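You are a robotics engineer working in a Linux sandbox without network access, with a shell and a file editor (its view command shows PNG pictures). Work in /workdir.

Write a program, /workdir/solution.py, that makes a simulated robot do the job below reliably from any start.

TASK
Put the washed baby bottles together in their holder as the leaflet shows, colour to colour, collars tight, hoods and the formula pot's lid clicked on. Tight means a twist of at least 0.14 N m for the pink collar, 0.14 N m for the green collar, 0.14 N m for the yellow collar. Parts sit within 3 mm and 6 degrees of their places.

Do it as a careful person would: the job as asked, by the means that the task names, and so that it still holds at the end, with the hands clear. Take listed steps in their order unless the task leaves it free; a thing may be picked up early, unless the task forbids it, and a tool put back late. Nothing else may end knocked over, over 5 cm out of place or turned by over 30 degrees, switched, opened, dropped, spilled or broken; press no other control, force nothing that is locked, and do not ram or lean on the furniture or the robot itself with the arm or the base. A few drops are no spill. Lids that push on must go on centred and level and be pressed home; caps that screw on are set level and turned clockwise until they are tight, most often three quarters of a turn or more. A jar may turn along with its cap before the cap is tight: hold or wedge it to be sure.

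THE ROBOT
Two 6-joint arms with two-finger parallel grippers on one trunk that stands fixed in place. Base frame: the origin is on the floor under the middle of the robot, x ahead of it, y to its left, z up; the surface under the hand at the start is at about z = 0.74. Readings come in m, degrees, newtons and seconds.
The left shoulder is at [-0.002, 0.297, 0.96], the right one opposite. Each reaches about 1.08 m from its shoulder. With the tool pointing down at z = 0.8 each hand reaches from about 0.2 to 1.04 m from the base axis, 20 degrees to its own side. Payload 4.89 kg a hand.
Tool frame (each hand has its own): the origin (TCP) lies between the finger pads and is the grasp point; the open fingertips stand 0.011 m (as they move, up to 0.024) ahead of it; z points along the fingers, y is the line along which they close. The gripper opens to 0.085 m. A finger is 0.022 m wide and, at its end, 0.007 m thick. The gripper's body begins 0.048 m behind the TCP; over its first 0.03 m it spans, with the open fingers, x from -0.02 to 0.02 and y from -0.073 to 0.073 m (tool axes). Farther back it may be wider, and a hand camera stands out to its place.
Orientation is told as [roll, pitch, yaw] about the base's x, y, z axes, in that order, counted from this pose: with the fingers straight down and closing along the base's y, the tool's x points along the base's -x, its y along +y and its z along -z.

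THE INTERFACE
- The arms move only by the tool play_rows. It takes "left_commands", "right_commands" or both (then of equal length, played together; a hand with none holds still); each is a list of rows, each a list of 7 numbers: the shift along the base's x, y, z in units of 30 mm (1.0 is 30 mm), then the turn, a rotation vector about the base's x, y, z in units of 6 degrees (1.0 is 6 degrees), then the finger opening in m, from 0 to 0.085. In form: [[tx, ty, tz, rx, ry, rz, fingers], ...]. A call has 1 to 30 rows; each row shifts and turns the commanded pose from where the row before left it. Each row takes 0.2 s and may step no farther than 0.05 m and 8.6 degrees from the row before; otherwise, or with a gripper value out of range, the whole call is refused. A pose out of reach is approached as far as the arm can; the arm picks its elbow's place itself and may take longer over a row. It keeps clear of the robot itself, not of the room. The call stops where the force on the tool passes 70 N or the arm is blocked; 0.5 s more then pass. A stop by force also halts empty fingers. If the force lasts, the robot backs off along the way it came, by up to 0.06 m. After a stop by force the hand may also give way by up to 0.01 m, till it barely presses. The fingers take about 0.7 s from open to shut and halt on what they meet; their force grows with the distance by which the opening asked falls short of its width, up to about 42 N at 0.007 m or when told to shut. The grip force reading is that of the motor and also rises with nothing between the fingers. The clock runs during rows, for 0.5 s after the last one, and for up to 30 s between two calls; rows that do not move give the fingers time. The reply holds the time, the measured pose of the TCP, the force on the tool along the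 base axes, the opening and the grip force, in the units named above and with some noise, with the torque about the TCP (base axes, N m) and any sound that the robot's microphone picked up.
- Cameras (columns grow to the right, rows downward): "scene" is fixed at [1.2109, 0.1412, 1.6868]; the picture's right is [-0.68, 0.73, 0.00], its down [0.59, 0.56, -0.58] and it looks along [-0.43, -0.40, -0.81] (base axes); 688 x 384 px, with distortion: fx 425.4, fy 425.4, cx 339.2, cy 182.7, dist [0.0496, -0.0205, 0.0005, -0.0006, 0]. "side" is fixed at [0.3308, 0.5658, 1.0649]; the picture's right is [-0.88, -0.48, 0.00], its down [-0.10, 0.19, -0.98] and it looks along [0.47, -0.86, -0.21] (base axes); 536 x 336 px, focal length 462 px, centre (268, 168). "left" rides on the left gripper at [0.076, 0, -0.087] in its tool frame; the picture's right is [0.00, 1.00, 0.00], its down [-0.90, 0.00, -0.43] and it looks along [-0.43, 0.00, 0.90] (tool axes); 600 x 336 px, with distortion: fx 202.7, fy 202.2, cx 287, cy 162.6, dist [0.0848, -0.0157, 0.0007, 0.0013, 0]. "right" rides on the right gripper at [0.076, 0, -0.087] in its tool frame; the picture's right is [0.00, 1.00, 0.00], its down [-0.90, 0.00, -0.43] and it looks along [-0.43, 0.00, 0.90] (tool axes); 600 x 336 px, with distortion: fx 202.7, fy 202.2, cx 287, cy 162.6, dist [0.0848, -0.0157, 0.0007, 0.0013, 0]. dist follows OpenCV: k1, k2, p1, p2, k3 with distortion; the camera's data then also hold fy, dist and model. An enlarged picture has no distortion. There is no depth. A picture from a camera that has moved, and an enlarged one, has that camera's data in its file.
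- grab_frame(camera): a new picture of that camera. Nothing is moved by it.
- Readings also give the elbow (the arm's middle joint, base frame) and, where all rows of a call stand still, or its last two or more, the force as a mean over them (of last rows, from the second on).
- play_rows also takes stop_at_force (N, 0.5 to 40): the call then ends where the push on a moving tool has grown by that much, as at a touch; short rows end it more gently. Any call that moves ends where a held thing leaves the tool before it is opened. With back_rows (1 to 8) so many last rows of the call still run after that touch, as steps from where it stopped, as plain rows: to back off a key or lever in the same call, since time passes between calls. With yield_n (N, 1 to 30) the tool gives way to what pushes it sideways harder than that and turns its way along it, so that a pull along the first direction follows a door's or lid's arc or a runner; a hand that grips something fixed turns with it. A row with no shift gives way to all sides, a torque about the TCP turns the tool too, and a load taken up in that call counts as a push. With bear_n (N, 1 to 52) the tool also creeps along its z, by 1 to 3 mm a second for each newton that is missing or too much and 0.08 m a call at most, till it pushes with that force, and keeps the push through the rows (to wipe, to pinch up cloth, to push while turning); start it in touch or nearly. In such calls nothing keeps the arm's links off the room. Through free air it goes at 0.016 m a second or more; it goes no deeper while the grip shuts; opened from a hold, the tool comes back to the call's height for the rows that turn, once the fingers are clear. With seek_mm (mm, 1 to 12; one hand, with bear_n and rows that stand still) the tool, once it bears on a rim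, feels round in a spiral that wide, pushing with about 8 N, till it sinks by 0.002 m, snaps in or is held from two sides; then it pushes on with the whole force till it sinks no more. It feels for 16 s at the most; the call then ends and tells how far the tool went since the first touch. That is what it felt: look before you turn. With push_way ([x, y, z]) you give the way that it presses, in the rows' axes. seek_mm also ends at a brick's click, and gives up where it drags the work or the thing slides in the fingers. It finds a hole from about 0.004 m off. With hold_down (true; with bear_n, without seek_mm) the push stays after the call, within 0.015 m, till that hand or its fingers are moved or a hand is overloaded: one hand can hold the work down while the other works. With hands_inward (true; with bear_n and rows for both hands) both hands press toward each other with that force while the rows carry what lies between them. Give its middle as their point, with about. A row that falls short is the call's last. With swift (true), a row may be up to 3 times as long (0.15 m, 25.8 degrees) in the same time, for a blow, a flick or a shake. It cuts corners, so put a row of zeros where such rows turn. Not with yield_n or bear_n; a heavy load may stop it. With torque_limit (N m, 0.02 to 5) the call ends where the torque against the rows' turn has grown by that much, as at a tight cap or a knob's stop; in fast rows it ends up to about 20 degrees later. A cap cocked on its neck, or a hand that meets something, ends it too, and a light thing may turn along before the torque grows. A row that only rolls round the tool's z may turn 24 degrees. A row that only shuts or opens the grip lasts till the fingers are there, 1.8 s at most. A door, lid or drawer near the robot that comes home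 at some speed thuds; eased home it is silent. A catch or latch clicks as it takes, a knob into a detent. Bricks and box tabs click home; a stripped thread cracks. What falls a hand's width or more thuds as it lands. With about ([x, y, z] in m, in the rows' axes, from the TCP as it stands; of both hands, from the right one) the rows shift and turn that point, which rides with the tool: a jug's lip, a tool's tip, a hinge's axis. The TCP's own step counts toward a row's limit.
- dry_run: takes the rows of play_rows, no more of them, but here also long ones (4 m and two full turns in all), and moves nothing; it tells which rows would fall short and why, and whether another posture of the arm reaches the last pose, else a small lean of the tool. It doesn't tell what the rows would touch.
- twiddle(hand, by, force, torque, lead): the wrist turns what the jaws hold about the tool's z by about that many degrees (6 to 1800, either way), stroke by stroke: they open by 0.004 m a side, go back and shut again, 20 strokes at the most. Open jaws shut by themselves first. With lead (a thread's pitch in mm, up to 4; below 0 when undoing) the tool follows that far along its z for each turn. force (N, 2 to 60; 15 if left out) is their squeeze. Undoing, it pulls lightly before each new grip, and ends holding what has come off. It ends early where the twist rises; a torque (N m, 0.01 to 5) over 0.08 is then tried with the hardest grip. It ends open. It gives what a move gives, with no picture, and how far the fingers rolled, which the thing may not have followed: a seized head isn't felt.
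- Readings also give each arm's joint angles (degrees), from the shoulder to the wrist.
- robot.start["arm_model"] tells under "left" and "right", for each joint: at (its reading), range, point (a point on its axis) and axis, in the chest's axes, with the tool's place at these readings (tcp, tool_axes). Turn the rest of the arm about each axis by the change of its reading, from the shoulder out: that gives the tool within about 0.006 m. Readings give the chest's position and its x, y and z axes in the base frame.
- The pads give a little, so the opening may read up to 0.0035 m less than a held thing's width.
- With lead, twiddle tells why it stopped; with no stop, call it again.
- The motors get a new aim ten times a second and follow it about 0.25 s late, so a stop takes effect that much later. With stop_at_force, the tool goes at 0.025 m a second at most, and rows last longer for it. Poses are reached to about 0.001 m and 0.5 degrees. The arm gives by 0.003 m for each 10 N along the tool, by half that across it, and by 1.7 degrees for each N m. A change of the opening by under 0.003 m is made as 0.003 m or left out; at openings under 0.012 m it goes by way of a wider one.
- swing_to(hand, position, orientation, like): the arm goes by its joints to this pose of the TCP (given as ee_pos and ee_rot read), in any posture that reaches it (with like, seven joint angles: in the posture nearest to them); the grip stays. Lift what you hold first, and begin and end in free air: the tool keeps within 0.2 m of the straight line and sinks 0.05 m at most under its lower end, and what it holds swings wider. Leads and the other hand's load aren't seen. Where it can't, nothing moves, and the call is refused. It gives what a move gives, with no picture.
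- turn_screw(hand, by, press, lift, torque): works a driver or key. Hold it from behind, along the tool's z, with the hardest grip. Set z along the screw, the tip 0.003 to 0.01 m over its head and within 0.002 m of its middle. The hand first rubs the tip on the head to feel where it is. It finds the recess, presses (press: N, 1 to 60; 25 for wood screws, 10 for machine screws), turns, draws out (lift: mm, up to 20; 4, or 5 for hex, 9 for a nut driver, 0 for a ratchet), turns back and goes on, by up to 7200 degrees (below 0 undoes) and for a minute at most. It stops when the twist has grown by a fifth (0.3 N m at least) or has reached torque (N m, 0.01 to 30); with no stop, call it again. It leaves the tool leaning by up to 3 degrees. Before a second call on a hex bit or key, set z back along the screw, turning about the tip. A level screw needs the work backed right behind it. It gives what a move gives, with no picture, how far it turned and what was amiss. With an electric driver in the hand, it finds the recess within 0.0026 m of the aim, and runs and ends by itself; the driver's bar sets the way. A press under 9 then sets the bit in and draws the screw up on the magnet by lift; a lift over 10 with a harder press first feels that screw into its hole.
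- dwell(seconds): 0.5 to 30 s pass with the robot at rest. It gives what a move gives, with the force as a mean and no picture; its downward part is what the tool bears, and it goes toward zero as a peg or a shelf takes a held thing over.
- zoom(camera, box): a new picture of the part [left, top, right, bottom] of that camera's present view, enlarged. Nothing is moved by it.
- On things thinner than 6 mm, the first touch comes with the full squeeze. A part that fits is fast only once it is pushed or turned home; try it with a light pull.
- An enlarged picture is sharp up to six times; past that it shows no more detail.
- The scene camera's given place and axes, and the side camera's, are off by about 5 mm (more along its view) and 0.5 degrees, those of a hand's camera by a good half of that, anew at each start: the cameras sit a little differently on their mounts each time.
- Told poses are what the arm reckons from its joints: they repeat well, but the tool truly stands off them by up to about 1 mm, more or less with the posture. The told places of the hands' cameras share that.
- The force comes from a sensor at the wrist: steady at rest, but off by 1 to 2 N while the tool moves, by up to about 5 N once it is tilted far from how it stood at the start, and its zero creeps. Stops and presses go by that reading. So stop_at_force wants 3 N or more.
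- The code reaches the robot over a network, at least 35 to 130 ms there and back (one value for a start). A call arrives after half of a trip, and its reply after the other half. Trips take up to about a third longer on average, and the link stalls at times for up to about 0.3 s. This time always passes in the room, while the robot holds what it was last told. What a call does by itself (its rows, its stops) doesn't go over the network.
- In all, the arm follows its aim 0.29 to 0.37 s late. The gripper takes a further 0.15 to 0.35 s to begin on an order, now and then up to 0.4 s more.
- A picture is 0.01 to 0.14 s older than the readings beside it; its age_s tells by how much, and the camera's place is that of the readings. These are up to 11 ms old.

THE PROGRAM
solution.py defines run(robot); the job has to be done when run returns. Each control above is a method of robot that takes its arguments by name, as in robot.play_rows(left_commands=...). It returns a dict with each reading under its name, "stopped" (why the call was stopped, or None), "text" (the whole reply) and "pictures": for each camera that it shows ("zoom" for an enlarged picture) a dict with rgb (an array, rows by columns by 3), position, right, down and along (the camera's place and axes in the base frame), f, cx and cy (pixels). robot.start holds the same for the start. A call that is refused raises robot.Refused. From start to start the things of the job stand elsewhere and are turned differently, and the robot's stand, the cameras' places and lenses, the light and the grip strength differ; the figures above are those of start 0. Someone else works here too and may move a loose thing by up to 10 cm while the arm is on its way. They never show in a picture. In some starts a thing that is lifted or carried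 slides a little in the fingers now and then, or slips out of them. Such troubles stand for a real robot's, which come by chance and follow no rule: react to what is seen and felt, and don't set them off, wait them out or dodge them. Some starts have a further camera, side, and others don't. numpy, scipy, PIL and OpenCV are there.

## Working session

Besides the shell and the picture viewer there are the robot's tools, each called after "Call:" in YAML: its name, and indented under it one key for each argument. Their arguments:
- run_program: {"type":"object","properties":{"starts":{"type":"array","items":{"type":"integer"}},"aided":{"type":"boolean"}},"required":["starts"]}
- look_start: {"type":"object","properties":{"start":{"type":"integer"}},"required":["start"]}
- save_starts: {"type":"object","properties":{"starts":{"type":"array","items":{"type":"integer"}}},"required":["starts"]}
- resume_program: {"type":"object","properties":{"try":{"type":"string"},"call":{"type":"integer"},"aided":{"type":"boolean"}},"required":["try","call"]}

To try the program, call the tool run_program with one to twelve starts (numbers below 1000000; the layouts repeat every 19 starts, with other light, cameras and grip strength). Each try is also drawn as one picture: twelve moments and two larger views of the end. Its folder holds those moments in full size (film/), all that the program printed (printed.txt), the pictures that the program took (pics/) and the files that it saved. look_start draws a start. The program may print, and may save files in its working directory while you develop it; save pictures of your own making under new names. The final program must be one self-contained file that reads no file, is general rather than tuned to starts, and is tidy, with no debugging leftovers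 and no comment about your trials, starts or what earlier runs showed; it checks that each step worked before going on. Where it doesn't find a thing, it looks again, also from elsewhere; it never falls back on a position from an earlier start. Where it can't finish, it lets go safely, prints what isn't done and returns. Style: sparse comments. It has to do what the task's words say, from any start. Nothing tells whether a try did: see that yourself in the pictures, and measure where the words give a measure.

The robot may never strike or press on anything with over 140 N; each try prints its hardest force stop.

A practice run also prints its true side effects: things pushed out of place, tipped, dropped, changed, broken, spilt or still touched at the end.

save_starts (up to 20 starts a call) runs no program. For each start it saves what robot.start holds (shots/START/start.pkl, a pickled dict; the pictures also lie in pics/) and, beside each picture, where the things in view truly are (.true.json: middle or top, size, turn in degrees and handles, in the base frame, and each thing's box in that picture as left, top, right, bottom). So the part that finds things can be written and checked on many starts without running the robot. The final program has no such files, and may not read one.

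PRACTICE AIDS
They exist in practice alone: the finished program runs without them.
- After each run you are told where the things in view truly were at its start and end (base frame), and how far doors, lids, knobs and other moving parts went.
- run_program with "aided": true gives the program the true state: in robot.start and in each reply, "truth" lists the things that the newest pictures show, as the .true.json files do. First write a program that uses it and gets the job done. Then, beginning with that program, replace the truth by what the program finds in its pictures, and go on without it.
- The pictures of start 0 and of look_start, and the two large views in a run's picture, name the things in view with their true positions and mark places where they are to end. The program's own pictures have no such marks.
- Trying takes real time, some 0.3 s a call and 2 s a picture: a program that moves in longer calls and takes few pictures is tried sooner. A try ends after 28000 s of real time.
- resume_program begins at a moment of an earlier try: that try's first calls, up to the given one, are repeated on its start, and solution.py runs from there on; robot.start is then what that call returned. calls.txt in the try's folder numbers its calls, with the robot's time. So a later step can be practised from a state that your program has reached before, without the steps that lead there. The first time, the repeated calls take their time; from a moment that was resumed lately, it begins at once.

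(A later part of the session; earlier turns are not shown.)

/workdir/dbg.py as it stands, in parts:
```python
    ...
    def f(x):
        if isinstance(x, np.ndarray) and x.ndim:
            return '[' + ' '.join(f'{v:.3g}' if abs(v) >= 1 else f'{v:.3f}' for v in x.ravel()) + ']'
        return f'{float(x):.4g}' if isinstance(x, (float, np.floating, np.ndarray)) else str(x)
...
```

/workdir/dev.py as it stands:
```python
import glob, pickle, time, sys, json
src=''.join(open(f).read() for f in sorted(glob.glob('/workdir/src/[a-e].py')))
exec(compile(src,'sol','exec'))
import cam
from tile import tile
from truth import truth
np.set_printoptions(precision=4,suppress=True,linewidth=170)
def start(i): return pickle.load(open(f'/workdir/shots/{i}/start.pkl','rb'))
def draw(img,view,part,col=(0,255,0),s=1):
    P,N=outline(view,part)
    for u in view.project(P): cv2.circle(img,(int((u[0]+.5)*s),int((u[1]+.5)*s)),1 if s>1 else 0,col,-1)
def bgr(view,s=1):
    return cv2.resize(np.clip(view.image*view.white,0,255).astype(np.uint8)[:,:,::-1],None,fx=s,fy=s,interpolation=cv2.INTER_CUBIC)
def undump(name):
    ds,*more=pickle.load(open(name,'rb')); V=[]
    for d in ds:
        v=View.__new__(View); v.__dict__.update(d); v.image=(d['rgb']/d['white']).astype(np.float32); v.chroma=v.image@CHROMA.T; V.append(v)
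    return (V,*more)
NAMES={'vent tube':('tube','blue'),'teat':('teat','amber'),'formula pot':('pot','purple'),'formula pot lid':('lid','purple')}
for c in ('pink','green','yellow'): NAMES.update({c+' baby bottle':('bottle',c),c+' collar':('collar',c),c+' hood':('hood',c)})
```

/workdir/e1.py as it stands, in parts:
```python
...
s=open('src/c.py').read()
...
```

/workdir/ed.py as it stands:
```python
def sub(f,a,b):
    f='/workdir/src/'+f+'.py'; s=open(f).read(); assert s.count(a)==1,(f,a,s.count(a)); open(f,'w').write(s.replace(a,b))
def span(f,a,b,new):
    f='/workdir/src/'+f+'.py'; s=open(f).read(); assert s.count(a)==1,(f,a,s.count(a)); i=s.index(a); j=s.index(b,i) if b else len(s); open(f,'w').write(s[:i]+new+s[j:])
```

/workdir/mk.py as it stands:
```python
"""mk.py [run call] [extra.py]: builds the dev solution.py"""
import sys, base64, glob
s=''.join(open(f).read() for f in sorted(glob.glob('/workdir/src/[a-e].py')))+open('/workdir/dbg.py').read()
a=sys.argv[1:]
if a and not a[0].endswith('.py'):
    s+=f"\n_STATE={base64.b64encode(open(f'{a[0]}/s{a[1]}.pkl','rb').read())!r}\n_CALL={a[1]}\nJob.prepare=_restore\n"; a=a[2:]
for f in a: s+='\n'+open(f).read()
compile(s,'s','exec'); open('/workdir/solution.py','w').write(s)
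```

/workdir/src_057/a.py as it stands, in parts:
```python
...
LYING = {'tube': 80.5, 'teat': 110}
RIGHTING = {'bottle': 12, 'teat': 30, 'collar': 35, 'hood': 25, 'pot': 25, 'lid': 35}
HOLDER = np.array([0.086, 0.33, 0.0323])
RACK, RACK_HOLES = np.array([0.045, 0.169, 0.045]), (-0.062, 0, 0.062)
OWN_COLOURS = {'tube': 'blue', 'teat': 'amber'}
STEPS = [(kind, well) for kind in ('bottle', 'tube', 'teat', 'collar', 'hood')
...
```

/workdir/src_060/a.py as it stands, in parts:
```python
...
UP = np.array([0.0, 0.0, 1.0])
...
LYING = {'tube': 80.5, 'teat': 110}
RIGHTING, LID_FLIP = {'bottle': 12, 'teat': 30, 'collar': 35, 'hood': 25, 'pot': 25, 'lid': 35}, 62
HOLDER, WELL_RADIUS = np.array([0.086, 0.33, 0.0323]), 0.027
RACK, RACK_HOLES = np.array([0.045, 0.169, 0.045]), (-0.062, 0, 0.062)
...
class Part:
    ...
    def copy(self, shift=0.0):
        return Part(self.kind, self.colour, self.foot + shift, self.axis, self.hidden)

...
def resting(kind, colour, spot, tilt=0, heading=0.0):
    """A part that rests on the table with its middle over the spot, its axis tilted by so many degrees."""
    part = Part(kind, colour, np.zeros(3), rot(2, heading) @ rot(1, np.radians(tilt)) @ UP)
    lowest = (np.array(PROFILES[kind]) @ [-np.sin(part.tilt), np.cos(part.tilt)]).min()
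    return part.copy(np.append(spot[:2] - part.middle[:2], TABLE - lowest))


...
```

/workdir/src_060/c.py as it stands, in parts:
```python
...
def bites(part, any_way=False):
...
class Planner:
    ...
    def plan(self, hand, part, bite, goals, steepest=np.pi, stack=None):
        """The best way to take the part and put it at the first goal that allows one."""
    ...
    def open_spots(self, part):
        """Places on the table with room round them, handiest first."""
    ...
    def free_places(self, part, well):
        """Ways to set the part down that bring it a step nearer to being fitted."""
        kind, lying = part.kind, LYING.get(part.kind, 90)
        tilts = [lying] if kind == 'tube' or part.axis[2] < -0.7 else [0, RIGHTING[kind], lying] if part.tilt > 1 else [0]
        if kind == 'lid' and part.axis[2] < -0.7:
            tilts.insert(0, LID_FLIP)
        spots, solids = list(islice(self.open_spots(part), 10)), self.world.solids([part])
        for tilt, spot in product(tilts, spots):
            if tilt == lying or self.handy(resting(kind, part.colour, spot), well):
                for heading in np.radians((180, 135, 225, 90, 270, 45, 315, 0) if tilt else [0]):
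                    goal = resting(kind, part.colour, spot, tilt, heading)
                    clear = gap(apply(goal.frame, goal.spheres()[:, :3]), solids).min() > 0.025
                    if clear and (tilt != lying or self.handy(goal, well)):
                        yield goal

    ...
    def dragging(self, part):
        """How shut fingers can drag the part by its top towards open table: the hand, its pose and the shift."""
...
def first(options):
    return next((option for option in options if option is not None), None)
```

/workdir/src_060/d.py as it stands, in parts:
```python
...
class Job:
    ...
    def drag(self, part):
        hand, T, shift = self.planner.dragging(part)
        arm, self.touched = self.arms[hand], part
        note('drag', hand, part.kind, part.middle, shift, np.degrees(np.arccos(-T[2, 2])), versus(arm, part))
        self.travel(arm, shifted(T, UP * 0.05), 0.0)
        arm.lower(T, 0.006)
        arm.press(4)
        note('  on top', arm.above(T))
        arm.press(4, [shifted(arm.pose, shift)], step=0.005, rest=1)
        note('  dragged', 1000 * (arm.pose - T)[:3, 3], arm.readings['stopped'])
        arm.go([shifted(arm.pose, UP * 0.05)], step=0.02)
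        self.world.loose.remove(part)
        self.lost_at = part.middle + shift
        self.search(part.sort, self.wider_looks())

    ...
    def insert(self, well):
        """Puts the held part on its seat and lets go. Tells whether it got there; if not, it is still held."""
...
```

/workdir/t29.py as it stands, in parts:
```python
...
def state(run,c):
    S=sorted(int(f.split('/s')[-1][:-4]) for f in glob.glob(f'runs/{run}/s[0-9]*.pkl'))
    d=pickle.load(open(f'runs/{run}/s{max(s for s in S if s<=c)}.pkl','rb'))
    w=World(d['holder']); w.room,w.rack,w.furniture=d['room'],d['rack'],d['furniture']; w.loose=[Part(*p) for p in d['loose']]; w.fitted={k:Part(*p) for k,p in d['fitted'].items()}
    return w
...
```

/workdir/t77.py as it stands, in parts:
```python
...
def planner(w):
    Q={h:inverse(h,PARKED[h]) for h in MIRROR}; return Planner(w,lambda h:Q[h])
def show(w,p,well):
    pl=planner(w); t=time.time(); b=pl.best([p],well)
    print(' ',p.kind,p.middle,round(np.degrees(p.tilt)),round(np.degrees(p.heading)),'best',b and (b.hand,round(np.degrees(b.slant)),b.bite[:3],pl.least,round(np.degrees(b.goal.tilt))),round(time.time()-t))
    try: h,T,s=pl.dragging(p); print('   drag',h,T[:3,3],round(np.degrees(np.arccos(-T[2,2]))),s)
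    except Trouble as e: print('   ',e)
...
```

```bash
cd /workdir; for s in 0 4 7; do echo == $s; cut -c1-170 runs/062_start$s/log.txt | sed -n '/take right lid/,$p' | grep -v "free\|confirm\|track" | head -50; done
```

```text
== 0
61/v14 take right lid purple [1.08 -0.580 0.746] 0.9408 T? open 0.074 slant 45 False 
66/v14   width 0.0552 41.6
68/v14    ! None right hand out of reach, approached as far as the arm can: row 30 (row 30: the arm would meet the robot's body
69/v14    ! None right hand out of reach, approached as far as the arm can: row 1 (row 1: the arm would meet the robot's body; 
69/v14 TROUBLE purple () the right arm did not get there: None
70/v14    ! None right hand out of reach, approached as far as the arm can: row 1 (row 1: the arm would meet the robot's body; 
71/v14    ! None right hand out of reach, approached as far as the arm can: row 1 (row 1: the arm would meet the robot's body; 
71/v14 TROUBLE in recovery the right arm did not get there: None
72/v14    ! None right hand out of reach, approached as far as the arm can: row 1 (row 1: the arm would meet the robot's body; 
74/v15   in hand 0.7097 0.0552 41.3 0.9147 [-2.45 0.922 0.833] prior T? fit T?
76/v15   set down [0.580 0.000 0.746] 0.0009733
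84/v18   way up True T?
85/v18 take right lid purple [0.584 0.001 0.747] 0.9325 T? open 0.074 slant 0 True 
90/v18   width 0.0552 41.7
93/v19   in hand 0.5341 0.0552 41.8 0.9883 [-0.312 0.037 0.841] prior T? fit T?
99/v19   lowered 0.007712 [-0.300 -0.100 0.600]
101/v19    ! None heard: snap
101/v19   pressed -0.0004884 12 heard: snap
== 4
64/v14 take right lid purple [0.748 -0.530 0.747] 0.9404 T? open 0.074 slant 45 False 
69/v14   width 0.0556 31
73/v14    ! None heard: thud
84/v18   patch ('lid', 'purple') [0.400 -0.350 0.755]
93/v22   flat T? 0.7375
93/v22   pinned (np.False_, array([ 0.39476247, -0.34803012,  0.7478895 ]), 'T?')
95/v23   way up False T?
96/v23 take right lid purple [0.394 -0.349 0.748] 0.9173 T? open 0.074 slant -140 False 
101/v23   width 0.0553 30.5
104/v24   in hand 0.7701 0.0553 31.2 0.9719 [1.4 0.072 1.25] prior T? fit T?
106/v24   set down [0.400 -0.340 0.767] 0.002908
110/v25 TROUBLE purple ('lid',) the part is not where it was
118/v28   way up False T?
119/v28 take right lid purple [0.367 -0.339 0.747] 0.8853 T? open 0.074 slant -140 False 
124/v28   width 0.0553 30.3
127/v29   in hand 0.8837 0.0553 30.5 0.9111 [2.07 0.075 0.874] prior T? fit T?
129/v29   set down [0.400 -0.340 0.767] 0.001735
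133/v30 TROUBLE purple ('lid',) the part is not where it was
141/v33   way up False T?
142/v33 take right lid purple [0.366 -0.343 0.747] 0.9137 T? open 0.074 slant -140 False 
147/v33   width 0.0553 30.8
150/v34   in hand 0.8864 0.0553 30.5 0.8826 [2.02 0.073 -1.7] prior T? fit T?
152/v34   set down [0.400 -0.340 0.767] -7.558e-05
159/v36 take right lid purple [0.398 -0.339 0.769] 0.941 T? open 0.074 slant -80 False 
164/v36   width 0.0553 31
167/v37   in hand 0.567 0.0553 30.9 0.9517 [2.03 0.094 1.42] prior T? fit T?
169/v37   set down [0.400 -0.340 0.761] 0.001798
173/v38   way up True T?
174/v38 take right lid purple [0.403 -0.340 0.747] 0.759 T? open 0.074 slant 0 True 
179/v38   width 0.0553 30.7
182/v39   in hand 0.4505 0.0553 30.3 0.979 [-0.520 0.165 0.124] prior T? fit T?
185/v39   lowered 0.007294 [0.800 1 0.500]
187/v39   hop 0.003694 [-46.4 -91.2] [0.300 0.500 0.500]
189/v39    ! None heard: snap
189/v39   pressed -0.001206 12 heard: snap
== 7
77/v17 take right lid purple [1.1 -0.444 0.747] 0.9125 T? open 0.074 slant 45 False 
82/v17   width 0.0556 25.9
86/v17    ! None heard: thud
97/v21   patch ('lid', 'purple') [0.660 -0.160 0.755]
106/v25   flat T? 0.81
106/v25   pinned (np.False_, array([ 0.67062495, -0.15924449,  0.748097  ]), 'T?')
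108/v26   way up False T?
109/v26 take right lid purple [0.673 -0.159 0.747] 0.9511 T? open 0.074 slant -135 False 
114/v26   width 0.0556 25.5
117/v27   in hand 0.6842 0.0556 25.2 0.9691 [-0.099 -0.012 0.068] prior T? fit T?
119/v27   set down [0.660 -0.160 0.767] -0.001785
123/v28 TROUBLE purple ('lid',) the part is not where it was
131/v31   way up False T?
132/v31 take right lid purple [0.625 -0.167 0.747] 0.9235 T? open 0.074 slant -135 False 
137/v31   width 0.0551 26.3
140/v32   in hand 0.5532 0.0551 26.2 0.9959 [-0.152 -0.022 0.054] prior T? fit T?
142/v32   set down [0.660 -0.160 0.767] -0.001465
146/v33 TROUBLE purple ('lid',) the part is not where it was
154/v36   way up False T?
155/v36 take right lid purple [0.635 -0.158 0.747] 0.9334 T? open 0.074 slant -135 False 
160/v36   width 0.0551 26.1
163/v37   in hand 0.6778 0.0551 25.5 0.9287 [1.51 -0.214 1.12] prior T? fit T?
165/v37   set down [0.660 -0.160 0.767] -0.0009386
169/v38 TROUBLE purple ('lid',) the part is not where it was
177/v41   way up False T?
178/v41 take right lid purple [0.629 -0.163 0.747] 0.9491 T? open 0.074 slant -135 False 
183/v41   width 0.0551 26
186/v42   in hand 0.6889 0.0551 25.3 0.932 [1.82 -0.287 1.6] prior T? fit T?
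188/v42   set down [0.660 -0.160 0.767] -0.0008181
193/v43 take right lid purple [0.660 -0.161 0.767] 0.9289 T? open 0.074 slant -45 False 
198/v43   width 0.0551 25
201/v44   in hand 0.8077 0.0551 25.6 0.9722 [2.21 -0.748 2.25] prior T? fit T?
203/v44   set down [0.660 -0.160 0.746] 0.0003895
```

```bash
cd /workdir; grep -H "take .* lid" runs/0[3-6]*_start{0,19,38,114,133}/log.txt 2>/dev/null | cut -c1-170; cat t29.py; cat t77.py
```

```text
runs/030_start0/log.txt:805/v105 take right lid purple [1.08 -0.581 0.746] 0.8824 T? open 0.074 slant 40 False
runs/030_start0/log.txt:822/v109 take right lid purple [0.583 -0.158 0.746] 0.9597 T? open 0.074 slant 0 True
runs/031_start0/log.txt:552/v61 take right lid purple [1.08 -0.581 0.747] 0.9263 T? open 0.074 slant 45 False 
runs/031_start0/log.txt:569/v64 take right lid purple [0.582 -0.158 0.747] 0.9441 T? open 0.074 slant 0 True 
runs/033_start0/log.txt:574/v55 take right lid purple [1.08 -0.581 0.746] 0.9229 T? open 0.074 slant 45 False 
runs/033_start0/log.txt:589/v57 take right lid purple [0.581 -0.158 0.747] 0.9241 T? open 0.074 slant 0 True 
runs/036_start0/log.txt:256/v8 take right lid purple [1.08 -0.581 0.746] 0 T? open 0.074 slant -145 False 
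runs/055_start0/log.txt:638/v218 take right lid purple [1.08 -0.581 0.746] 0.9252 T? open 0.074 slant 45 False 
runs/055_start0/log.txt:654/v220 take right lid purple [0.483 -0.099 0.747] 0.9206 T? open 0.074 slant 0 True 
runs/055_start0/log.txt:674/v225 take right lid purple [0.601 -0.322 0.747] 0.9587 T? open 0.074 slant 0 True 
runs/056_start0/log.txt:1226/v382 take right lid purple [1.08 -0.583 0.746] 0.8125 T? open 0.074 slant 45 False 
runs/056_start0/log.txt:1264/v395 take right lid purple [0.686 -0.514 0.747] 0.9621 T? open 0.074 slant 130 False 
runs/056_start0/log.txt:1279/v397 take right lid purple [0.577 -0.101 0.768] 0.9291 T? open 0.074 slant 40 False 
runs/056_start0/log.txt:1294/v399 take right lid purple [0.582 -0.099 0.747] 0.8951 T? open 0.074 slant 0 True 
runs/060_start0/log.txt:799/v125 take right lid purple [1.08 -0.581 0.746] 0.91 T? open 0.074 slant 40 False 
runs/060_start0/log.txt:814/v127 take right lid purple [0.582 -0.159 0.747] 0.9289 T? open 0.074 slant 0 True 
runs/061_start0/log.txt:62/v18 take right lid purple [1.08 -0.580 0.746] 0.926 T? open 0.074 slant 35 False 
runs/061_start0/log.txt:77/v20 take right lid purple [0.580 0.001 0.747] 0.9017 T? open 0.074 slant 0 True 
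runs/062_start0/log.txt:61/v14 take right lid purple [1.08 -0.580 0.746] 0.9408 T? open 0.074 slant 45 False 
runs/062_start0/log.txt:85/v18 take right lid purple [0.584 0.001 0.747] 0.9325 T? open 0.074 slant 0 True 
from dev import *
def state(run,c):
    S=sorted(int(f.split('/s')[-1][:-4]) for f in glob.glob(f'runs/{run}/s[0-9]*.pkl'))
    d=pickle.load(open(f'runs/{run}/s{max(s for s in S if s<=c)}.pkl','rb'))
    w=World(d['holder']); w.room,w.rack,w.furniture=d['room'],d['rack'],d['furniture']; w.loose=[Part(*p) for p in d['loose']]; w.fitted={k:Part(*p) for k,p in d['fitted'].items()}
    return w
if __name__=='__main__':
    w=state(sys.argv[1],int(sys.argv[2])); print([(p.kind,p.colour,p.middle.round(3)) for p in w.loose])
    V,T,held,tr=undump(f'runs/{sys.argv[1]}/v{sys.argv[3]}.pkl')
    print([(p.kind,p.colour,p.middle.round(3),round(float(p.certainty),2)) for p in w.observe(V)])
    print([(p.kind,p.colour,w.support(V,p)[0],match(V[0],p)[:2],w.in_sight(V[0].eye,p.middle)) for p in w.loose], w.room[:2,3])
from t29 import *
def note(*a): print(*[x.round(3) if isinstance(x,np.ndarray) else x for x in a])
def versus(a,p): return (p.middle.round(3),round(np.degrees(p.tilt)))
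import dev; dev.note=lambda *a:None; dev.versus=versus
def planner(w):
    Q={h:inverse(h,PARKED[h]) for h in MIRROR}; return Planner(w,lambda h:Q[h])
def show(w,p,well):
    pl=planner(w); t=time.time(); b=pl.best([p],well)
    print(' ',p.kind,p.middle,round(np.degrees(p.tilt)),round(np.degrees(p.heading)),'best',b and (b.hand,round(np.degrees(b.slant)),b.bite[:3],pl.least,round(np.degrees(b.goal.tilt))),round(time.time()-t))
    try: h,T,s=pl.dragging(p); print('   drag',h,T[:3,3],round(np.degrees(np.arccos(-T[2,2]))),s)
    except Trouble as e: print('   ',e)
if __name__=='__main__':
  for run,c,ks,sort,well in [('057_start12',158,41,('bottle','yellow'),'yellow'),('057_start15',380,73,('teat','amber'),'yellow'),('057_start11',718,181,('teat','amber'),'yellow'),('057_start11',760,218,('teat','amber'),'yellow'),('056_start9',642,163,('tube','blue'),'yellow'),('056_start4',415,119,('tube','blue'),'yellow'),('056_start8',714,139,('collar','green'),'green')]:
    w=state(run,c); L=lambda ks:[undump(f'runs/{run}/v{k}.pkl')[0][0] for k in ks]
    w.loose=[p for p in w.loose if p.sort!=sort]; known=w.loose
    V=L(range(ks,ks+4)); spot=V[0].eye+0.24*V[0].axes[:,2]
    spot=next(w.patches(w.bare(V,known),sort[1],spot),spot)
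    print(run,c,w.pin_down(V,sort,spot,known))
    for p in w.alike(sort): show(w,p,well)
  for run,c,kind,well in [('057_start7',450,'tube','yellow'),('057_start7',520,'tube','yellow'),('057_start5',1184,'pot','purple'),('057_start15',935,'lid','purple')]:
    w=state(run,c); print(run,c)
    for p in w.loose:
        if p.kind==kind:
            if kind=='lid' and p.axis[2]>0: q=p.flipped(); p.move(q.foot,q.axis)
            show(w,p,well)
```

```bash
cd /workdir; cat > t78.py <<'EOF'
from t77 import *
import glob
print(sorted(int(f.split('/s')[-1][:-4]) for f in glob.glob('runs/060_start0/s[0-9]*.pkl'))[-4:], glob.glob('runs/061_start0/s[0-9]*.pkl'))
for k in (11,12,13,14,15,16,17):
    V,T,held,tr=undump(f'runs/061_start0/v{k}.pkl'); print(k,V[0].eye.round(2))
w=state('060_start0',790)
print([(p.kind,p.middle.round(4),round(np.degrees(p.tilt))) for p in w.loose])
lid=w.loose[0]
for dx in (0,0.005,0.01,0.02):
  for dy in (0,-0.01):
    p=lid.copy([dx,dy,0]); w.loose=[p]; show(w,p,'purple')
print('flip')
for spot in ([0.6,-0.1],[0.45,-0.4]):
  p=resting('lid','purple',np.array(spot),180); w.loose=[p]; pl=planner(w)
  for tilt in (45,55,62,66,69):
    for up in (0,0.008,0.016):
        goals=[resting('lid','purple',s,tilt,h).copy(UP*up) for s in islice(pl.open_spots(p),4) for h in np.radians((180, 135, 225, 90, 270, 45, 315, 0))]
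        b=first(pl.plan('right',p,bt,goals) for bt in bites(p))
        print(spot,tilt,up,b and (round(np.degrees(b.slant)),round(b.cost,1)))
EOF
python t78.py
```

```text
[758, 773, 796, 811] []
11 [ 0.77 -0.28  0.93]
12 [ 0.76 -0.24  1.08]
13 [ 0.76 -0.27  1.08]
14 [ 0.76 -0.24  1.08]
15 [ 0.76 -0.24  1.08]
16 [ 0.77 -0.22  1.08]
17 [ 0.78 -0.29  1.08]
[('lid', array([ 1.0756, -0.5836,  0.7465]), 0), ('pot', array([ 0.58 , -0.16 ,  0.771]), 0)]
  lid [ 1.0756 -0.5836  0.7465] 0 0 best ('right', 45, (0.002, 0.054, 0.074), 0.003, 0) 0
   drag right [ 1.0736 -0.581   0.7786] 40 [-0.0346  0.02    0.    ]
  lid [ 1.0756 -0.5936  0.7465] 0 0 best ('right', 40, (0.002, 0.054, 0.074), 0.003, 0) 0
   drag right [ 1.0736 -0.591   0.7786] 40 [-0.0346  0.02    0.    ]
  lid [ 1.0806 -0.5836  0.7465] 0 0 best ('right', 45, (0.002, 0.054, 0.074), 0.003, 0) 0
   drag right [ 1.0786 -0.581   0.7786] 40 [-0.0346  0.02    0.    ]
  lid [ 1.0806 -0.5936  0.7465] 0 0 best ('right', 40, (0.002, 0.054, 0.074), 0.003, 0) 0
   drag right [ 1.0786 -0.591   0.7786] 40 [-0.0346  0.02    0.    ]
  lid [ 1.0856 -0.5836  0.7465] 0 0 best ('right', 45, (0.002, 0.054, 0.074), 0.003, 0) 0
   drag right [ 1.0813 -0.5812  0.7781] 44 [-0.0346  0.02    0.    ]
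  lid [ 1.0856 -0.5936  0.7465] 0 0 best ('right', -45, (0.002, 0.054, 0.063), 0.003, 0) 0
   drag right [ 1.0822 -0.5899  0.7781] 44 [-0.0346  0.02    0.    ]
  lid [ 1.0956 -0.5836  0.7465] 0 0 best ('right', 45, (0.002, 0.054, 0.074), -0.002, 0) 0
   drag right [ 1.0913 -0.5812  0.7781] 44 [-0.0346  0.02    0.    ]
  lid [ 1.0956 -0.5936  0.7465] 0 0 best ('right', 50, (0.002, 0.054, 0.074), -0.002, 0) 0
   drag right [ 1.0884 -0.5895  0.7766] 52 [-0.0346  0.02    0.    ]
flip
[0.6, -0.1] 45 0 None
[0.6, -0.1] 45 0.008 None
[0.6, -0.1] 45 0.016 None
[0.6, -0.1] 55 0 None
[0.6, -0.1] 55 0.008 None
[0.6, -0.1] 55 0.016 None
[0.6, -0.1] 62 0 None
[0.6, -0.1] 62 0.008 None
[0.6, -0.1] 62 0.016 None
[0.6, -0.1] 66 0 None
[0.6, -0.1] 66 0.008 (120, np.float64(13.4))
[0.6, -0.1] 66 0.016 (120, np.float64(15.7))
[0.6, -0.1] 69 0 (120, np.float64(12.6))
[0.6, -0.1] 69 0.008 (120, np.float64(15.0))
[0.6, -0.1] 69 0.016 (120, np.float64(15.0))
[0.45, -0.4] 45 0 None
[0.45, -0.4] 45 0.008 None
[0.45, -0.4] 45 0.016 None
[0.45, -0.4] 55 0 None
[0.45, -0.4] 55 0.008 None
[0.45, -0.4] 55 0.016 None
[0.45, -0.4] 62 0 None
[0.45, -0.4] 62 0.008 None
[0.45, -0.4] 62 0.016 None
[0.45, -0.4] 66 0 None
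[0.45, -0.4] 66 0.008 (120, np.float64(13.4))
[0.45, -0.4] 66 0.016 (120, np.float64(15.7))
[0.45, -0.4] 69 0 (120, np.float64(12.6))
[0.45, -0.4] 69 0.008 (120, np.float64(15.0))
[0.45, -0.4] 69 0.016 (120, np.float64(15.0))
```

```bash
cd /workdir; cat > /tmp/e.py <<'EOF'
from ed import *
sub('a',"""RIGHTING, LID_FLIP = {'bottle': 12, 'teat': 30, 'collar': 35, 'hood': 25, 'pot': 25, 'lid': 35}, 62
""","""RIGHTING = {'bottle': 12, 'teat': 30, 'collar': 35, 'hood': 25, 'pot': 25, 'lid': 35}
# The hand cannot turn an upturned lid right over: it lets it go at this tilt, so high over the table.
LID_FLIP, LID_DROP = 65, 0.01
""")
sub('c',"""                    goal = resting(kind, part.colour, spot, tilt, heading)
                    clear""","""                    goal = resting(kind, part.colour, spot, tilt, heading).copy(UP * LID_DROP * (tilt == LID_FLIP))
                    clear""")
sub('d',"""        hand, T, shift = self.planner.dragging(part)
        arm, self.touched = self.arms[hand], part
""","""        self.touched = part
        hand, T, shift = self.planner.dragging(part)
        arm = self.arms[hand]
""")
EOF
PYTHONPATH=.:$PYTHONPATH python /tmp/e.py; python mk.py x10.py; cat > t79.py <<'EOF'
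from t77 import *
w=state('060_start0',811)
for spot in ([0.6,-0.1],[0.45,-0.4],[0.95,-0.3],[0.5,0.2]):
  p=resting('lid','purple',np.array(spot),180); w.loose=[p]; show(w,p,'purple')
EOF
python t79.py
```

```text
  lid [ 0.6    -0.1     0.7465] 180 0 best ('right', 120, (np.float64(0.011), 0.054, 0.074), 0.003, 65) 0
   drag right [ 0.602  -0.0965  0.7772] 0 [-0.02   -0.0346  0.    ]
  lid [ 0.45   -0.4     0.7465] 180 0 best ('right', 120, (np.float64(0.011), 0.054, 0.074), 0.003, 65) 0
   drag right [ 0.446  -0.4     0.7772] 0 [0.04 0.   0.  ]
  lid [ 0.95   -0.3     0.7465] 180 0 best ('right', 130, (np.float64(0.011), 0.054, 0.074), -0.005, 90) 54
   drag right [ 0.952  -0.3035  0.7772] 0 [-0.02    0.0346  0.    ]
  lid [0.5    0.2    0.7465] 180 0 best ('right', 120, (np.float64(0.011), 0.054, 0.074), 0.003, 65) 1
   drag right [0.4965 0.202  0.7772] 0 [ 0.0346 -0.02    0.    ]
```

```bash
cd /workdir; cat > /tmp/e.py <<'EOF'
from ed import *
sub('c',"""        tilts = [lying] if kind == 'tube' or part.axis[2] < -0.7 else [0, RIGHTING[kind], lying] if part.tilt > 1 else [0]
        if kind == 'lid' and part.axis[2] < -0.7:
            tilts.insert(0, LID_FLIP)
""","""        tilts = [lying] if kind == 'tube' else [0, RIGHTING[kind], lying] if part.tilt > 1 else [0]
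        if kind != 'tube' and part.axis[2] < -0.7:
            tilts = [LID_FLIP] * (kind == 'lid') + [lying, 180]
""")
sub('c',"315, 0) if tilt else [0])","315, 0) if tilt % 180 else [0])")
EOF
PYTHONPATH=.:$PYTHONPATH python /tmp/e.py; python mk.py x10.py; python t79.py
```

```text
  lid [ 0.6    -0.1     0.7465] 180 0 best ('right', 120, (np.float64(0.011), 0.054, 0.074), 0.003, 65) 0
   drag right [ 0.602  -0.0965  0.7772] 0 [-0.02   -0.0346  0.    ]
  lid [ 0.45   -0.4     0.7465] 180 0 best ('right', 120, (np.float64(0.011), 0.054, 0.074), 0.003, 65) 1
   drag right [ 0.446  -0.4     0.7772] 0 [0.04 0.   0.  ]
  lid [ 0.95   -0.3     0.7465] 180 0 best ('right', -180, (np.float64(0.011), 0.054, 0.074), 0.003, 180) 12
   drag right [ 0.952  -0.3035  0.7772] 0 [-0.02    0.0346  0.    ]
  lid [0.5    0.2    0.7465] 180 0 best ('right', 120, (np.float64(0.011), 0.054, 0.074), 0.003, 65) 0
   drag right [0.4965 0.202  0.7772] 0 [ 0.0346 -0.02    0.    ]
```

Call:
run_program:
  starts: [4,7,26]
  aided: true

```text
start 4: the program ran to its end; ended at 302 s after 152 calls; force stops 0; side effects: none; picture: runs/063_start4/film.png
truly, at the start (base frame, m): pink baby bottle middle [0.706, -0.232, 0.795], turned -171.0 degrees; vent tube middle [0.381, 0.253, 0.751], turned 57.0 degrees; teat middle [0.711, 0.222, 0.759], turned -133.0 degrees; green baby bottle middle [0.631, 0.066, 0.795], turned -26.0 degrees; vent tube middle [0.389, -0.089, 0.751], turned 100.0 degrees; teat middle [0.422, -0.227, 0.759], turned -15.0 degrees; yellow baby bottle middle [0.717, -0.11, 0.795], turned 99.0 degrees; vent tube middle [0.568, 0.212, 0.76], turned -16.0 degrees; teat middle [0.551, -0.517, 0.759], turned -83.0 degrees; formula pot middle [0.803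, -0.444, 0.771], turned -165.0 degrees; pink collar middle [0.358, 0.077, 0.75], turned 150.0 degrees; pink hood middle [0.457, -0.447, 0.763], turned 53.0 degrees; green collar middle [0.647, -0.443, 0.75], turned -55.0 degrees; green hood middle [0.5, -0.214, 0.763], turned 156.0 degrees; yellow collar middle [0.549, 0.108, 0.75], turned 79.0 degrees; yellow hood middle [0.453, 0.114, 0.763], turned 58.0 degrees
truly, at the end (base frame, m): pink baby bottle middle [0.607, -0.034, 0.801], turned -151.0 degrees; vent tube middle [0.381, 0.253, 0.751], turned 57.0 degrees; teat middle [0.711, 0.222, 0.759], turned -133.0 degrees; green baby bottle middle [0.631, 0.066, 0.795], turned -26.0 degrees; vent tube middle [0.389, -0.089, 0.751], turned 100.0 degrees; teat middle [0.422, -0.227, 0.759], turned -15.0 degrees; yellow baby bottle middle [0.717, -0.11, 0.795], turned 99.0 degrees; vent tube middle [0.568, 0.212, 0.76], turned -16.0 degrees; teat middle [0.551, -0.517, 0.759], turned -83.0 degrees; formula pot middle [0.607, -0.275, 0.777], turned -156.0 degrees; pink collar middle [0.358, 0.077, 0.75], turned 150.0 degrees; pink hood middle [0.457, -0.447, 0.763], turned 53.0 degrees; green collar middle [0.647, -0.443, 0.75], turned -55.0 degrees; green hood middle [0.5, -0.214, 0.763], turned 156.0 degrees; yellow collar middle [0.549, 0.108, 0.75], turned 79.0 degrees; yellow hood middle [0.453, 0.114, 0.763], turned 58.0 degrees
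lid now 0.16 [(array([ 0.435, -0.291,  0.747]), np.float64(1.0))]
At the purple well: the part is not where it was.
{('lid', 'purple'), ('bottle', 'pink'), ('pot', 'purple')}
Not done: bottle in the green well, bottle in the yellow well, tube in the pink well, tube in the green well, tube in the yellow well, teat in the pink well, teat in the green well, teat in the yellow well, collar in the pink well, collar in the green well, collar in the yellow well, hood in the pink well, hood in the green well, hood in the yellow well.

start 7: the program ran to its end; ended at 256 s after 126 calls; force stops 0; side effects: none; picture: runs/063_start7/film.png
truly, at the start (base frame, m): pink baby bottle middle [0.636, -0.482, 0.795], turned -94.0 degrees; vent tube middle [1.078, 0.076, 0.751], turned 179.0 degrees; teat middle [0.628, -0.04, 0.759], turned 126.0 degrees; green baby bottle middle [0.882, 0.162, 0.795], turned -20.0 degrees; vent tube middle [0.925, 0.065, 0.751], turned 152.0 degrees; teat middle [0.697, -0.023, 0.759], turned 38.0 degrees; yellow baby bottle middle [0.795, -0.082, 0.795], turned -43.0 degrees; vent tube middle [0.824, 0.079, 0.751], turned -24.0 degrees; teat middle [0.936, -0.357, 0.759], turned 88.0 degrees; formula pot middle [0.672, -0.297, 0.771], turned 24.0 degrees; pink collar middle [0.631, 0.122, 0.75], turned -122.0 degrees; pink hood middle [1.008, -0.208, 0.763], turned 70.0 degrees; green collar middle [0.853, -0.389, 0.75], turned 102.0 degrees; green hood middle [1.002, -0.061, 0.763], turned -120.0 degrees; yellow collar middle [0.763, -0.491, 0.75], turned 71.0 degrees; yellow hood middle [0.714, 0.181, 0.763], turned 142.0 degrees
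truly, at the end (base frame, m): pink baby bottle middle [0.908, -0.035, 0.801], turned -66.0 degrees; vent tube middle [1.078, 0.076, 0.751], turned 179.0 degrees; teat middle [0.628, -0.04, 0.759], turned 126.0 degrees; green baby bottle middle [0.882, 0.162, 0.795], turned -20.0 degrees; vent tube middle [0.925, 0.065, 0.751], turned 152.0 degrees; teat middle [0.697, -0.023, 0.759], turned 38.0 degrees; yellow baby bottle middle [0.795, -0.082, 0.795], turned -43.0 degrees; vent tube middle [0.824, 0.079, 0.751], turned -24.0 degrees; teat middle [0.936, -0.357, 0.759], turned 88.0 degrees; formula pot middle [0.908, -0.275, 0.777], turned 23.0 degrees; pink collar middle [0.631, 0.122, 0.75], turned -122.0 degrees; pink hood middle [1.008, -0.208, 0.763], turned 70.0 degrees; green collar middle [0.853, -0.389, 0.75], turned 102.0 degrees; green hood middle [1.002, -0.061, 0.763], turned -120.0 degrees; yellow collar middle [0.763, -0.491, 0.75], turned 71.0 degrees; yellow hood middle [0.714, 0.181, 0.763], turned 142.0 degrees
lid now 0.16 [(array([ 0.658, -0.155,  0.746]), np.float64(0.0))]
{('bottle', 'pink'), ('lid', 'purple'), ('pot', 'purple')}
Not done: bottle in the green well, bottle in the yellow well, tube in the pink well, tube in the green well, tube in the yellow well, teat in the pink well, teat in the green well, teat in the yellow well, collar in the pink well, collar in the green well, collar in the yellow well, hood in the pink well, hood in the green well, hood in the yellow well.

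start 26: the program ran to its end; ended at 396 s after 173 calls; force stops 0; side effects: none; picture: runs/063_start26/film.png
truly, at the start (base frame, m): pink baby bottle middle [0.636, -0.482, 0.795], turned -94.0 degrees; vent tube middle [1.078, 0.076, 0.751], turned 179.0 degrees; teat middle [0.628, -0.04, 0.759], turned 126.0 degrees; green baby bottle middle [0.882, 0.162, 0.795], turned -20.0 degrees; vent tube middle [0.925, 0.065, 0.751], turned 152.0 degrees; teat middle [0.697, -0.024, 0.759], turned 38.0 degrees; yellow baby bottle middle [0.795, -0.082, 0.795], turned -43.0 degrees; vent tube middle [0.824, 0.079, 0.751], turned -24.0 degrees; teat middle [0.936, -0.358, 0.759], turned 88.0 degrees; formula pot middle [0.672, -0.298, 0.771], turned 24.0 degrees; pink collar middle [0.631, 0.122, 0.75], turned -122.0 degrees; pink hood middle [1.008, -0.209, 0.763], turned 70.0 degrees; green collar middle [0.852, -0.389, 0.75], turned 102.0 degrees; green hood middle [1.002, -0.061, 0.763], turned -120.0 degrees; yellow collar middle [0.763, -0.492, 0.75], turned 71.0 degrees; yellow hood middle [0.714, 0.181, 0.763], turned 142.0 degrees
truly, at the end (base frame, m): pink baby bottle middle [0.907, -0.028, 0.814], turned -34.0 degrees; vent tube middle [1.078, 0.076, 0.751], turned 179.0 degrees; teat middle [0.628, -0.04, 0.759], turned 126.0 degrees; green baby bottle middle [0.882, 0.162, 0.795], turned -20.0 degrees; vent tube middle [0.925, 0.065, 0.751], turned 152.0 degrees; teat middle [0.697, -0.024, 0.759], turned 38.0 degrees; yellow baby bottle middle [0.795, -0.082, 0.795], turned -43.0 degrees; vent tube middle [0.824, 0.079, 0.751], turned -24.0 degrees; teat middle [0.936, -0.358, 0.759], turned 88.0 degrees; formula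 pot middle [0.9, -0.27, 0.777], turned 24.0 degrees; pink collar middle [0.631, 0.122, 0.75], turned -122.0 degrees; pink hood middle [1.008, -0.209, 0.763], turned 70.0 degrees; green collar middle [0.852, -0.389, 0.75], turned 102.0 degrees; green hood middle [1.002, -0.061, 0.763], turned -120.0 degrees; yellow collar middle [0.763, -0.492, 0.75], turned 71.0 degrees; yellow hood middle [0.714, 0.181, 0.763], turned 142.0 degrees
At the pink well: the right arm did not get there: None.
lid now 0.16 [(array([ 0.658, -0.162,  0.747]), np.float64(1.0))]
At the purple well: the fingers met something.
{('pot', 'purple'), ('lid', 'purple'), ('bottle', 'pink')}
Not done: bottle in the green well, bottle in the yellow well, tube in the pink well, tube in the green well, tube in the yellow well, teat in the pink well, teat in the green well, teat in the yellow well, collar in the pink well, collar in the green well, collar in the yellow well, hood in the pink well, hood in the green well, hood in the yellow well.
```

```bash
cd /workdir; for s in 26 4 7; do echo == $s; cut -c1-330 runs/063_start$s/log.txt | grep -v "free" | ( [ $s = 26 ] && cat || sed -n '/pinned/,$p' | cut -c1-150 ) | head -60; done
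```

```text
== 26
0/v-1 spot [0.913 -0.155] 0.7943
9/v3 holder right [0.906 -0.155] 0.9722 [-0.001 0.002 -0.007] [-0.000 0.000 0.006]
24/v10 take right bottle pink [0.635 -0.483 0.795] 0.9157 err [-0.6, -0.8, 0.0] tilt 0/0 open 0.07 slant 20 False 
29/v10   width 0.0495 27.3
32/v11   in hand 0.7444 0.0495 27.7 0.9629 [-0.203 -0.195 -0.499] prior err [-0.6, -0.2, 0.1] tilt 0/1 fit err [-0.8, -0.4, -0.4] tilt 0/1
34/v11   set down [0.660 -0.160 0.795] -0.0002861
41/v13 take right bottle pink [0.660 -0.161 0.795] 0.8467 err [-1.3, -0.6, 0.0] tilt 0/0 open 0.07 slant 5 True 
46/v13   width 0.0499 27.6
49/v14   track 0.9837 [-0.141 0.176]
49/v14   in hand 0.7052 0.0499 27.5 0.9699 [-0.064 -0.069 -0.335] prior err [-0.7, -0.0, 0.7] tilt 0/0 fit err [-0.7, -0.1, 0.4] tilt 0/0
55/v14   lowered 0.02169 [0.000 0.300 1.1]
56/v14   seek 0.01589 [1.16 0.596] 
57/v14   seek 0.01169 [1.76 7.4] 
60/v14    ! None right hand out of reach, approached as far as the arm can: row 4 (row 4: joint 3 at its end (1 is at the shoul
60/v14   short of aim [1.53 -1.28 -37.7]
61/v14    ! None right hand out of reach, approached as far as the arm can: row 3 (row 3: joint 3 at its end (1 is at the shoul
61/v14 TROUBLE pink ('bottle',) the right arm did not get there: None
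63/v14    ! None right hand out of reach, approached as far as the arm can: row 4 (row 4: joint 3 at its end (1 is at the shoul
67/v16   track 0.9931 [-9.53 5.06]
70/v17 take right pot purple [0.671 -0.298 0.771] 0.8897 err [-1.1, 0.2, 0.0] tilt 0/0 open 0.07 slant 0 True 
73/v17   width 0.0499 27.6
76/v18   track 0.9801 [0.434 0.324]
76/v18   in hand 0.7966 0.0499 27 0.9391 [0.784 0.063 -1.23] prior err [-0.3, 0.3, 0.2] tilt 0/0 fit err [0.4, 0.4, -1.0] tilt 0/0
79/v18   lowered -0.0008226 [0.500 0.700 1]
84/v19 take right lid purple [1.09 -0.444 0.747] 0.9449 T? open 0.074 slant 45 False 
87/v19   width 0.0557 27.4
91/v19    ! None heard: thud
98/v21   track 0.9931 [-0.220 -0.241]
98/v21   confirm lid 0.324 [-2.42 3.92] T?
102/v23   patch ('lid', 'purple') [0.660 -0.160 0.755]
111/v27   flat T? 0.7833
111/v27   pinned (np.False_, array([ 0.65811824, -0.16176104,  0.74733048]), 'T?')
113/v28   way up False T?
115/v29   way up False T?
116/v29 take right lid purple [0.658 -0.161 0.747] 0.8899 T? open 0.074 slant 120 False 
117/v29    ! None right hand out of reach, approached as far as the arm can: row 3 (row 3: the arm would meet the robot's body; 
117/v29 TROUBLE purple ('lid',) the fingers met something
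123/v31   track 0.9959 [-0.104 -0.154]
123/v31   confirm lid 0.332 [-2.14 4.09] T?
127/v33   patch ('lid', 'purple') [0.650 -0.160 0.755]
136/v37   flat T? 0.944
136/v37   pinned (np.False_, array([ 0.65826298, -0.16161209,  0.74649994]), 'T?')
138/v38   way up False T?
140/v39   way up False T?
141/v39 take right lid purple [0.659 -0.162 0.747] 0.8994 T? open 0.074 slant 120 False 
146/v39   width 0.0552 27.7
150/v40   in hand 0.3542 0.0552 27.4 0.9559 [-0.467 0.446 -0.630] prior T? fit T?
152/v40   set down [0.660 -0.160 0.777] -0.00313
156/v41   way up True T?
157/v41 take right lid purple [0.671 -0.183 0.747] 0.947 T? open 0.074 slant 0 True 
162/v41   width 0.0552 27.4
165/v42   track 0.9828 [0.247 0.031]
165/v42   in hand 0.7209 0.0552 27.4 0.9948 [0.825 -0.580 1.89] prior T? fit T?
168/v42   lowered 0.002054 [-0.700 -0.100 1.2]
169/v42    ! None heard: snap
169/v42   pressed 0.0006542 12 heard: snap
== 4
89/v21   pinned (np.False_, array([ 0.43505692, -0.29127412,  0.747269  ]), 'T?')
91/v22   way up False T?
92/v22 take right lid purple [0.436 -0.293 0.747] 0.9608 T? open 0.074 slant -140 False 
97/v22   width 0.0549 29.9
100/v23   in hand 0.8046 0.0549 30.9 0.9548 [1.62 0.077 1.19] prior T? fit T?
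102/v23   set down [0.400 -0.340 0.767] 0.002929
106/v24 TROUBLE purple ('lid',) the part is not where it was
112/v26   track 0.9973 [-0.014 0.062]
112/v26   confirm bottle 0.2965 [-7.42 -3.96] err [-30.5, -183.6, 6.0] tilt 0/0
112/v26   confirm bottle 0.4448 [-7.54 5.18] err [-117.4, -78.4, 6.0] tilt 0/0
112/v26   confirm lid 0.328 [-1.67 4.95] T?
114/v27   way up False T?
116/v28   way up False T?
117/v28 take right lid purple [0.369 -0.332 0.747] 0.9048 T? open 0.074 slant 120 False 
122/v28   width 0.0553 30.3
125/v29   in hand 0.5053 0.0553 30 0.9359 [-0.007 0.319 -2.77] prior T? fit T?
127/v29   set down [0.400 -0.340 0.777] -0.003051
131/v30   way up True T?
132/v30 take right lid purple [0.408 -0.313 0.747] 0.9045 T? open 0.074 slant 0 True 
137/v30   width 0.0556 30.7
140/v31   track 0.9921 [1.58 0.165]
140/v31   in hand 0.9667 0.0556 31 0.9981 [0.224 0.412 0.462] prior T? fit T?
146/v31   lowered 0.006033 [0.100 0.600 0.400]
148/v31    ! None heard: snap
148/v31   pressed -0.001167 12 heard: snap
== 7
106/v24   pinned (np.False_, array([ 0.65771037, -0.15530759,  0.74649998]), 'T?')
108/v25   way up True T?
109/v25 take right lid purple [0.658 -0.156 0.746] 0.9355 T? open 0.074 slant 0 True 
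112/v25   width 0.0551 26.1
115/v26   track 0.9837 [-0.219 0.049]
115/v26   in hand 0.7931 0.0551 25.8 0.9967 [-1.33 0.297 1.61] prior T? fit T?
121/v26   lowered 0.001887 [1 -0.100 1.6]
122/v26    ! None heard: snap
122/v26   pressed 0.0002865 12 heard: snap
```

View /workdir/runs/063_start26/film.png

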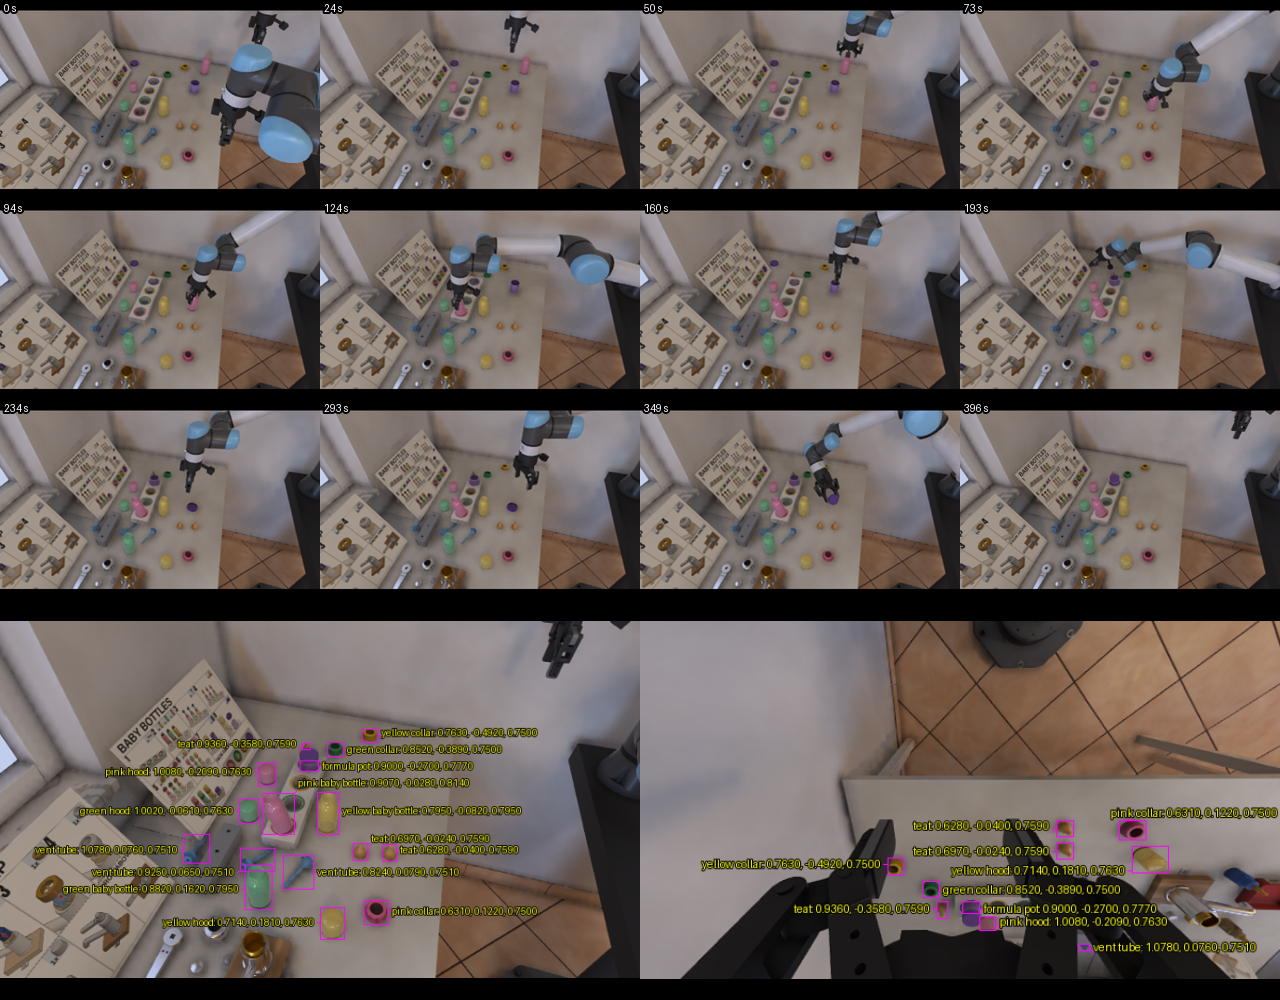

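```bash
cd /workdir; grep -H "out of reach" runs/0[3-6]*/log.txt | sed 's/right hand out of reach, approached as far as the arm can//; s/left hand out of reach, approached as far as the arm can/L/' | cut -c1-170 | awk -F: '{c[$1]++; if (c[$1]<=2) print}' | head -70; grep -n "text\|def " dbg.py | head -30
```

```text
runs/030_start15/log.txt:102/v19    ! None : row 11 (row 11: the arm would meet the other arm; s
runs/030_start15/log.txt:104/v19    ! None : row 1 (row 1: the arm would meet the other arm; sho
runs/030_start7/log.txt:180/v29    ! None : row 4 (row 4: joint 3 at its end (1 is at the shoul
runs/030_start7/log.txt:186/v31    ! None : row 4 (row 4: joint 3 at its end (1 is at the shoul
runs/038_start104/log.txt:606/v56    ! None : row 9 (row 9: the arm would meet the other arm; sho
runs/038_start104/log.txt:608/v56    ! None : row 1 (row 1: the arm would meet the other arm; sho
runs/055_start3/log.txt:334/v75    ! None : row 3 (row 3: joint 3 at its end (1 is at the shoul
runs/055_start5/log.txt:109/v22    ! None : row 6 (row 6: joint 3 at its end (1 is at the shoul
runs/055_start8/log.txt:785/v115    ! None : row 4 (row 4: joint 3 at its end (1 is at the shoul
runs/056_start1/log.txt:876/v321    ! None : row 3 (row 3: joint 3 at its end (1 is at the shoul
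runs/056_start1/log.txt:998/v377    ! None : row 3 (row 3: joint 3 at its end (1 is at the shoul
runs/056_start10/log.txt:1282/v357    ! None : row 3 (row 3: joint 3 at its end (1 is at the shoul
runs/056_start10/log.txt:1352/v389    ! None : row 3 (row 3: joint 3 at its end (1 is at the shoul
runs/056_start8/log.txt:1114/v301    ! None : row 3 (row 3: joint 3 at its end (1 is at the shoul
runs/057_start5/log.txt:1143/v201    ! None : row 5 (row 5: joint 3 at its end (1 is at the shoul
runs/057_start7/log.txt:501/v116    ! None : row 4 (row 4: joint 3 at its end (1 is at the shoul
runs/057_start7/log.txt:507/v118    ! None : row 4 (row 4: joint 3 at its end (1 is at the shoul
runs/062_start0/log.txt:68/v14    ! None : row 30 (row 30: the arm would meet the robot's body
runs/062_start0/log.txt:69/v14    ! None : row 1 (row 1: the arm would meet the robot's body; 
runs/063_start26/log.txt:60/v14    ! None : row 4 (row 4: joint 3 at its end (1 is at the shoul
runs/063_start26/log.txt:61/v14    ! None : row 3 (row 3: joint 3 at its end (1 is at the shoul
10:def note(*a):
11:    def f(x):
18:def versus(arm, part):
30:    def __init__(self, robot):
32:    def __getattr__(self, name):
33:        def call(**kw):
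37:            odd = [l for l in r['text'].splitlines() if l.startswith('heard') or 'reach' in l or 'other arm' in l]
44:def _look_saved(self, *a, **k):
53:def run(robot):
57:def checkpoint(job):
65:def _restore(job):
```

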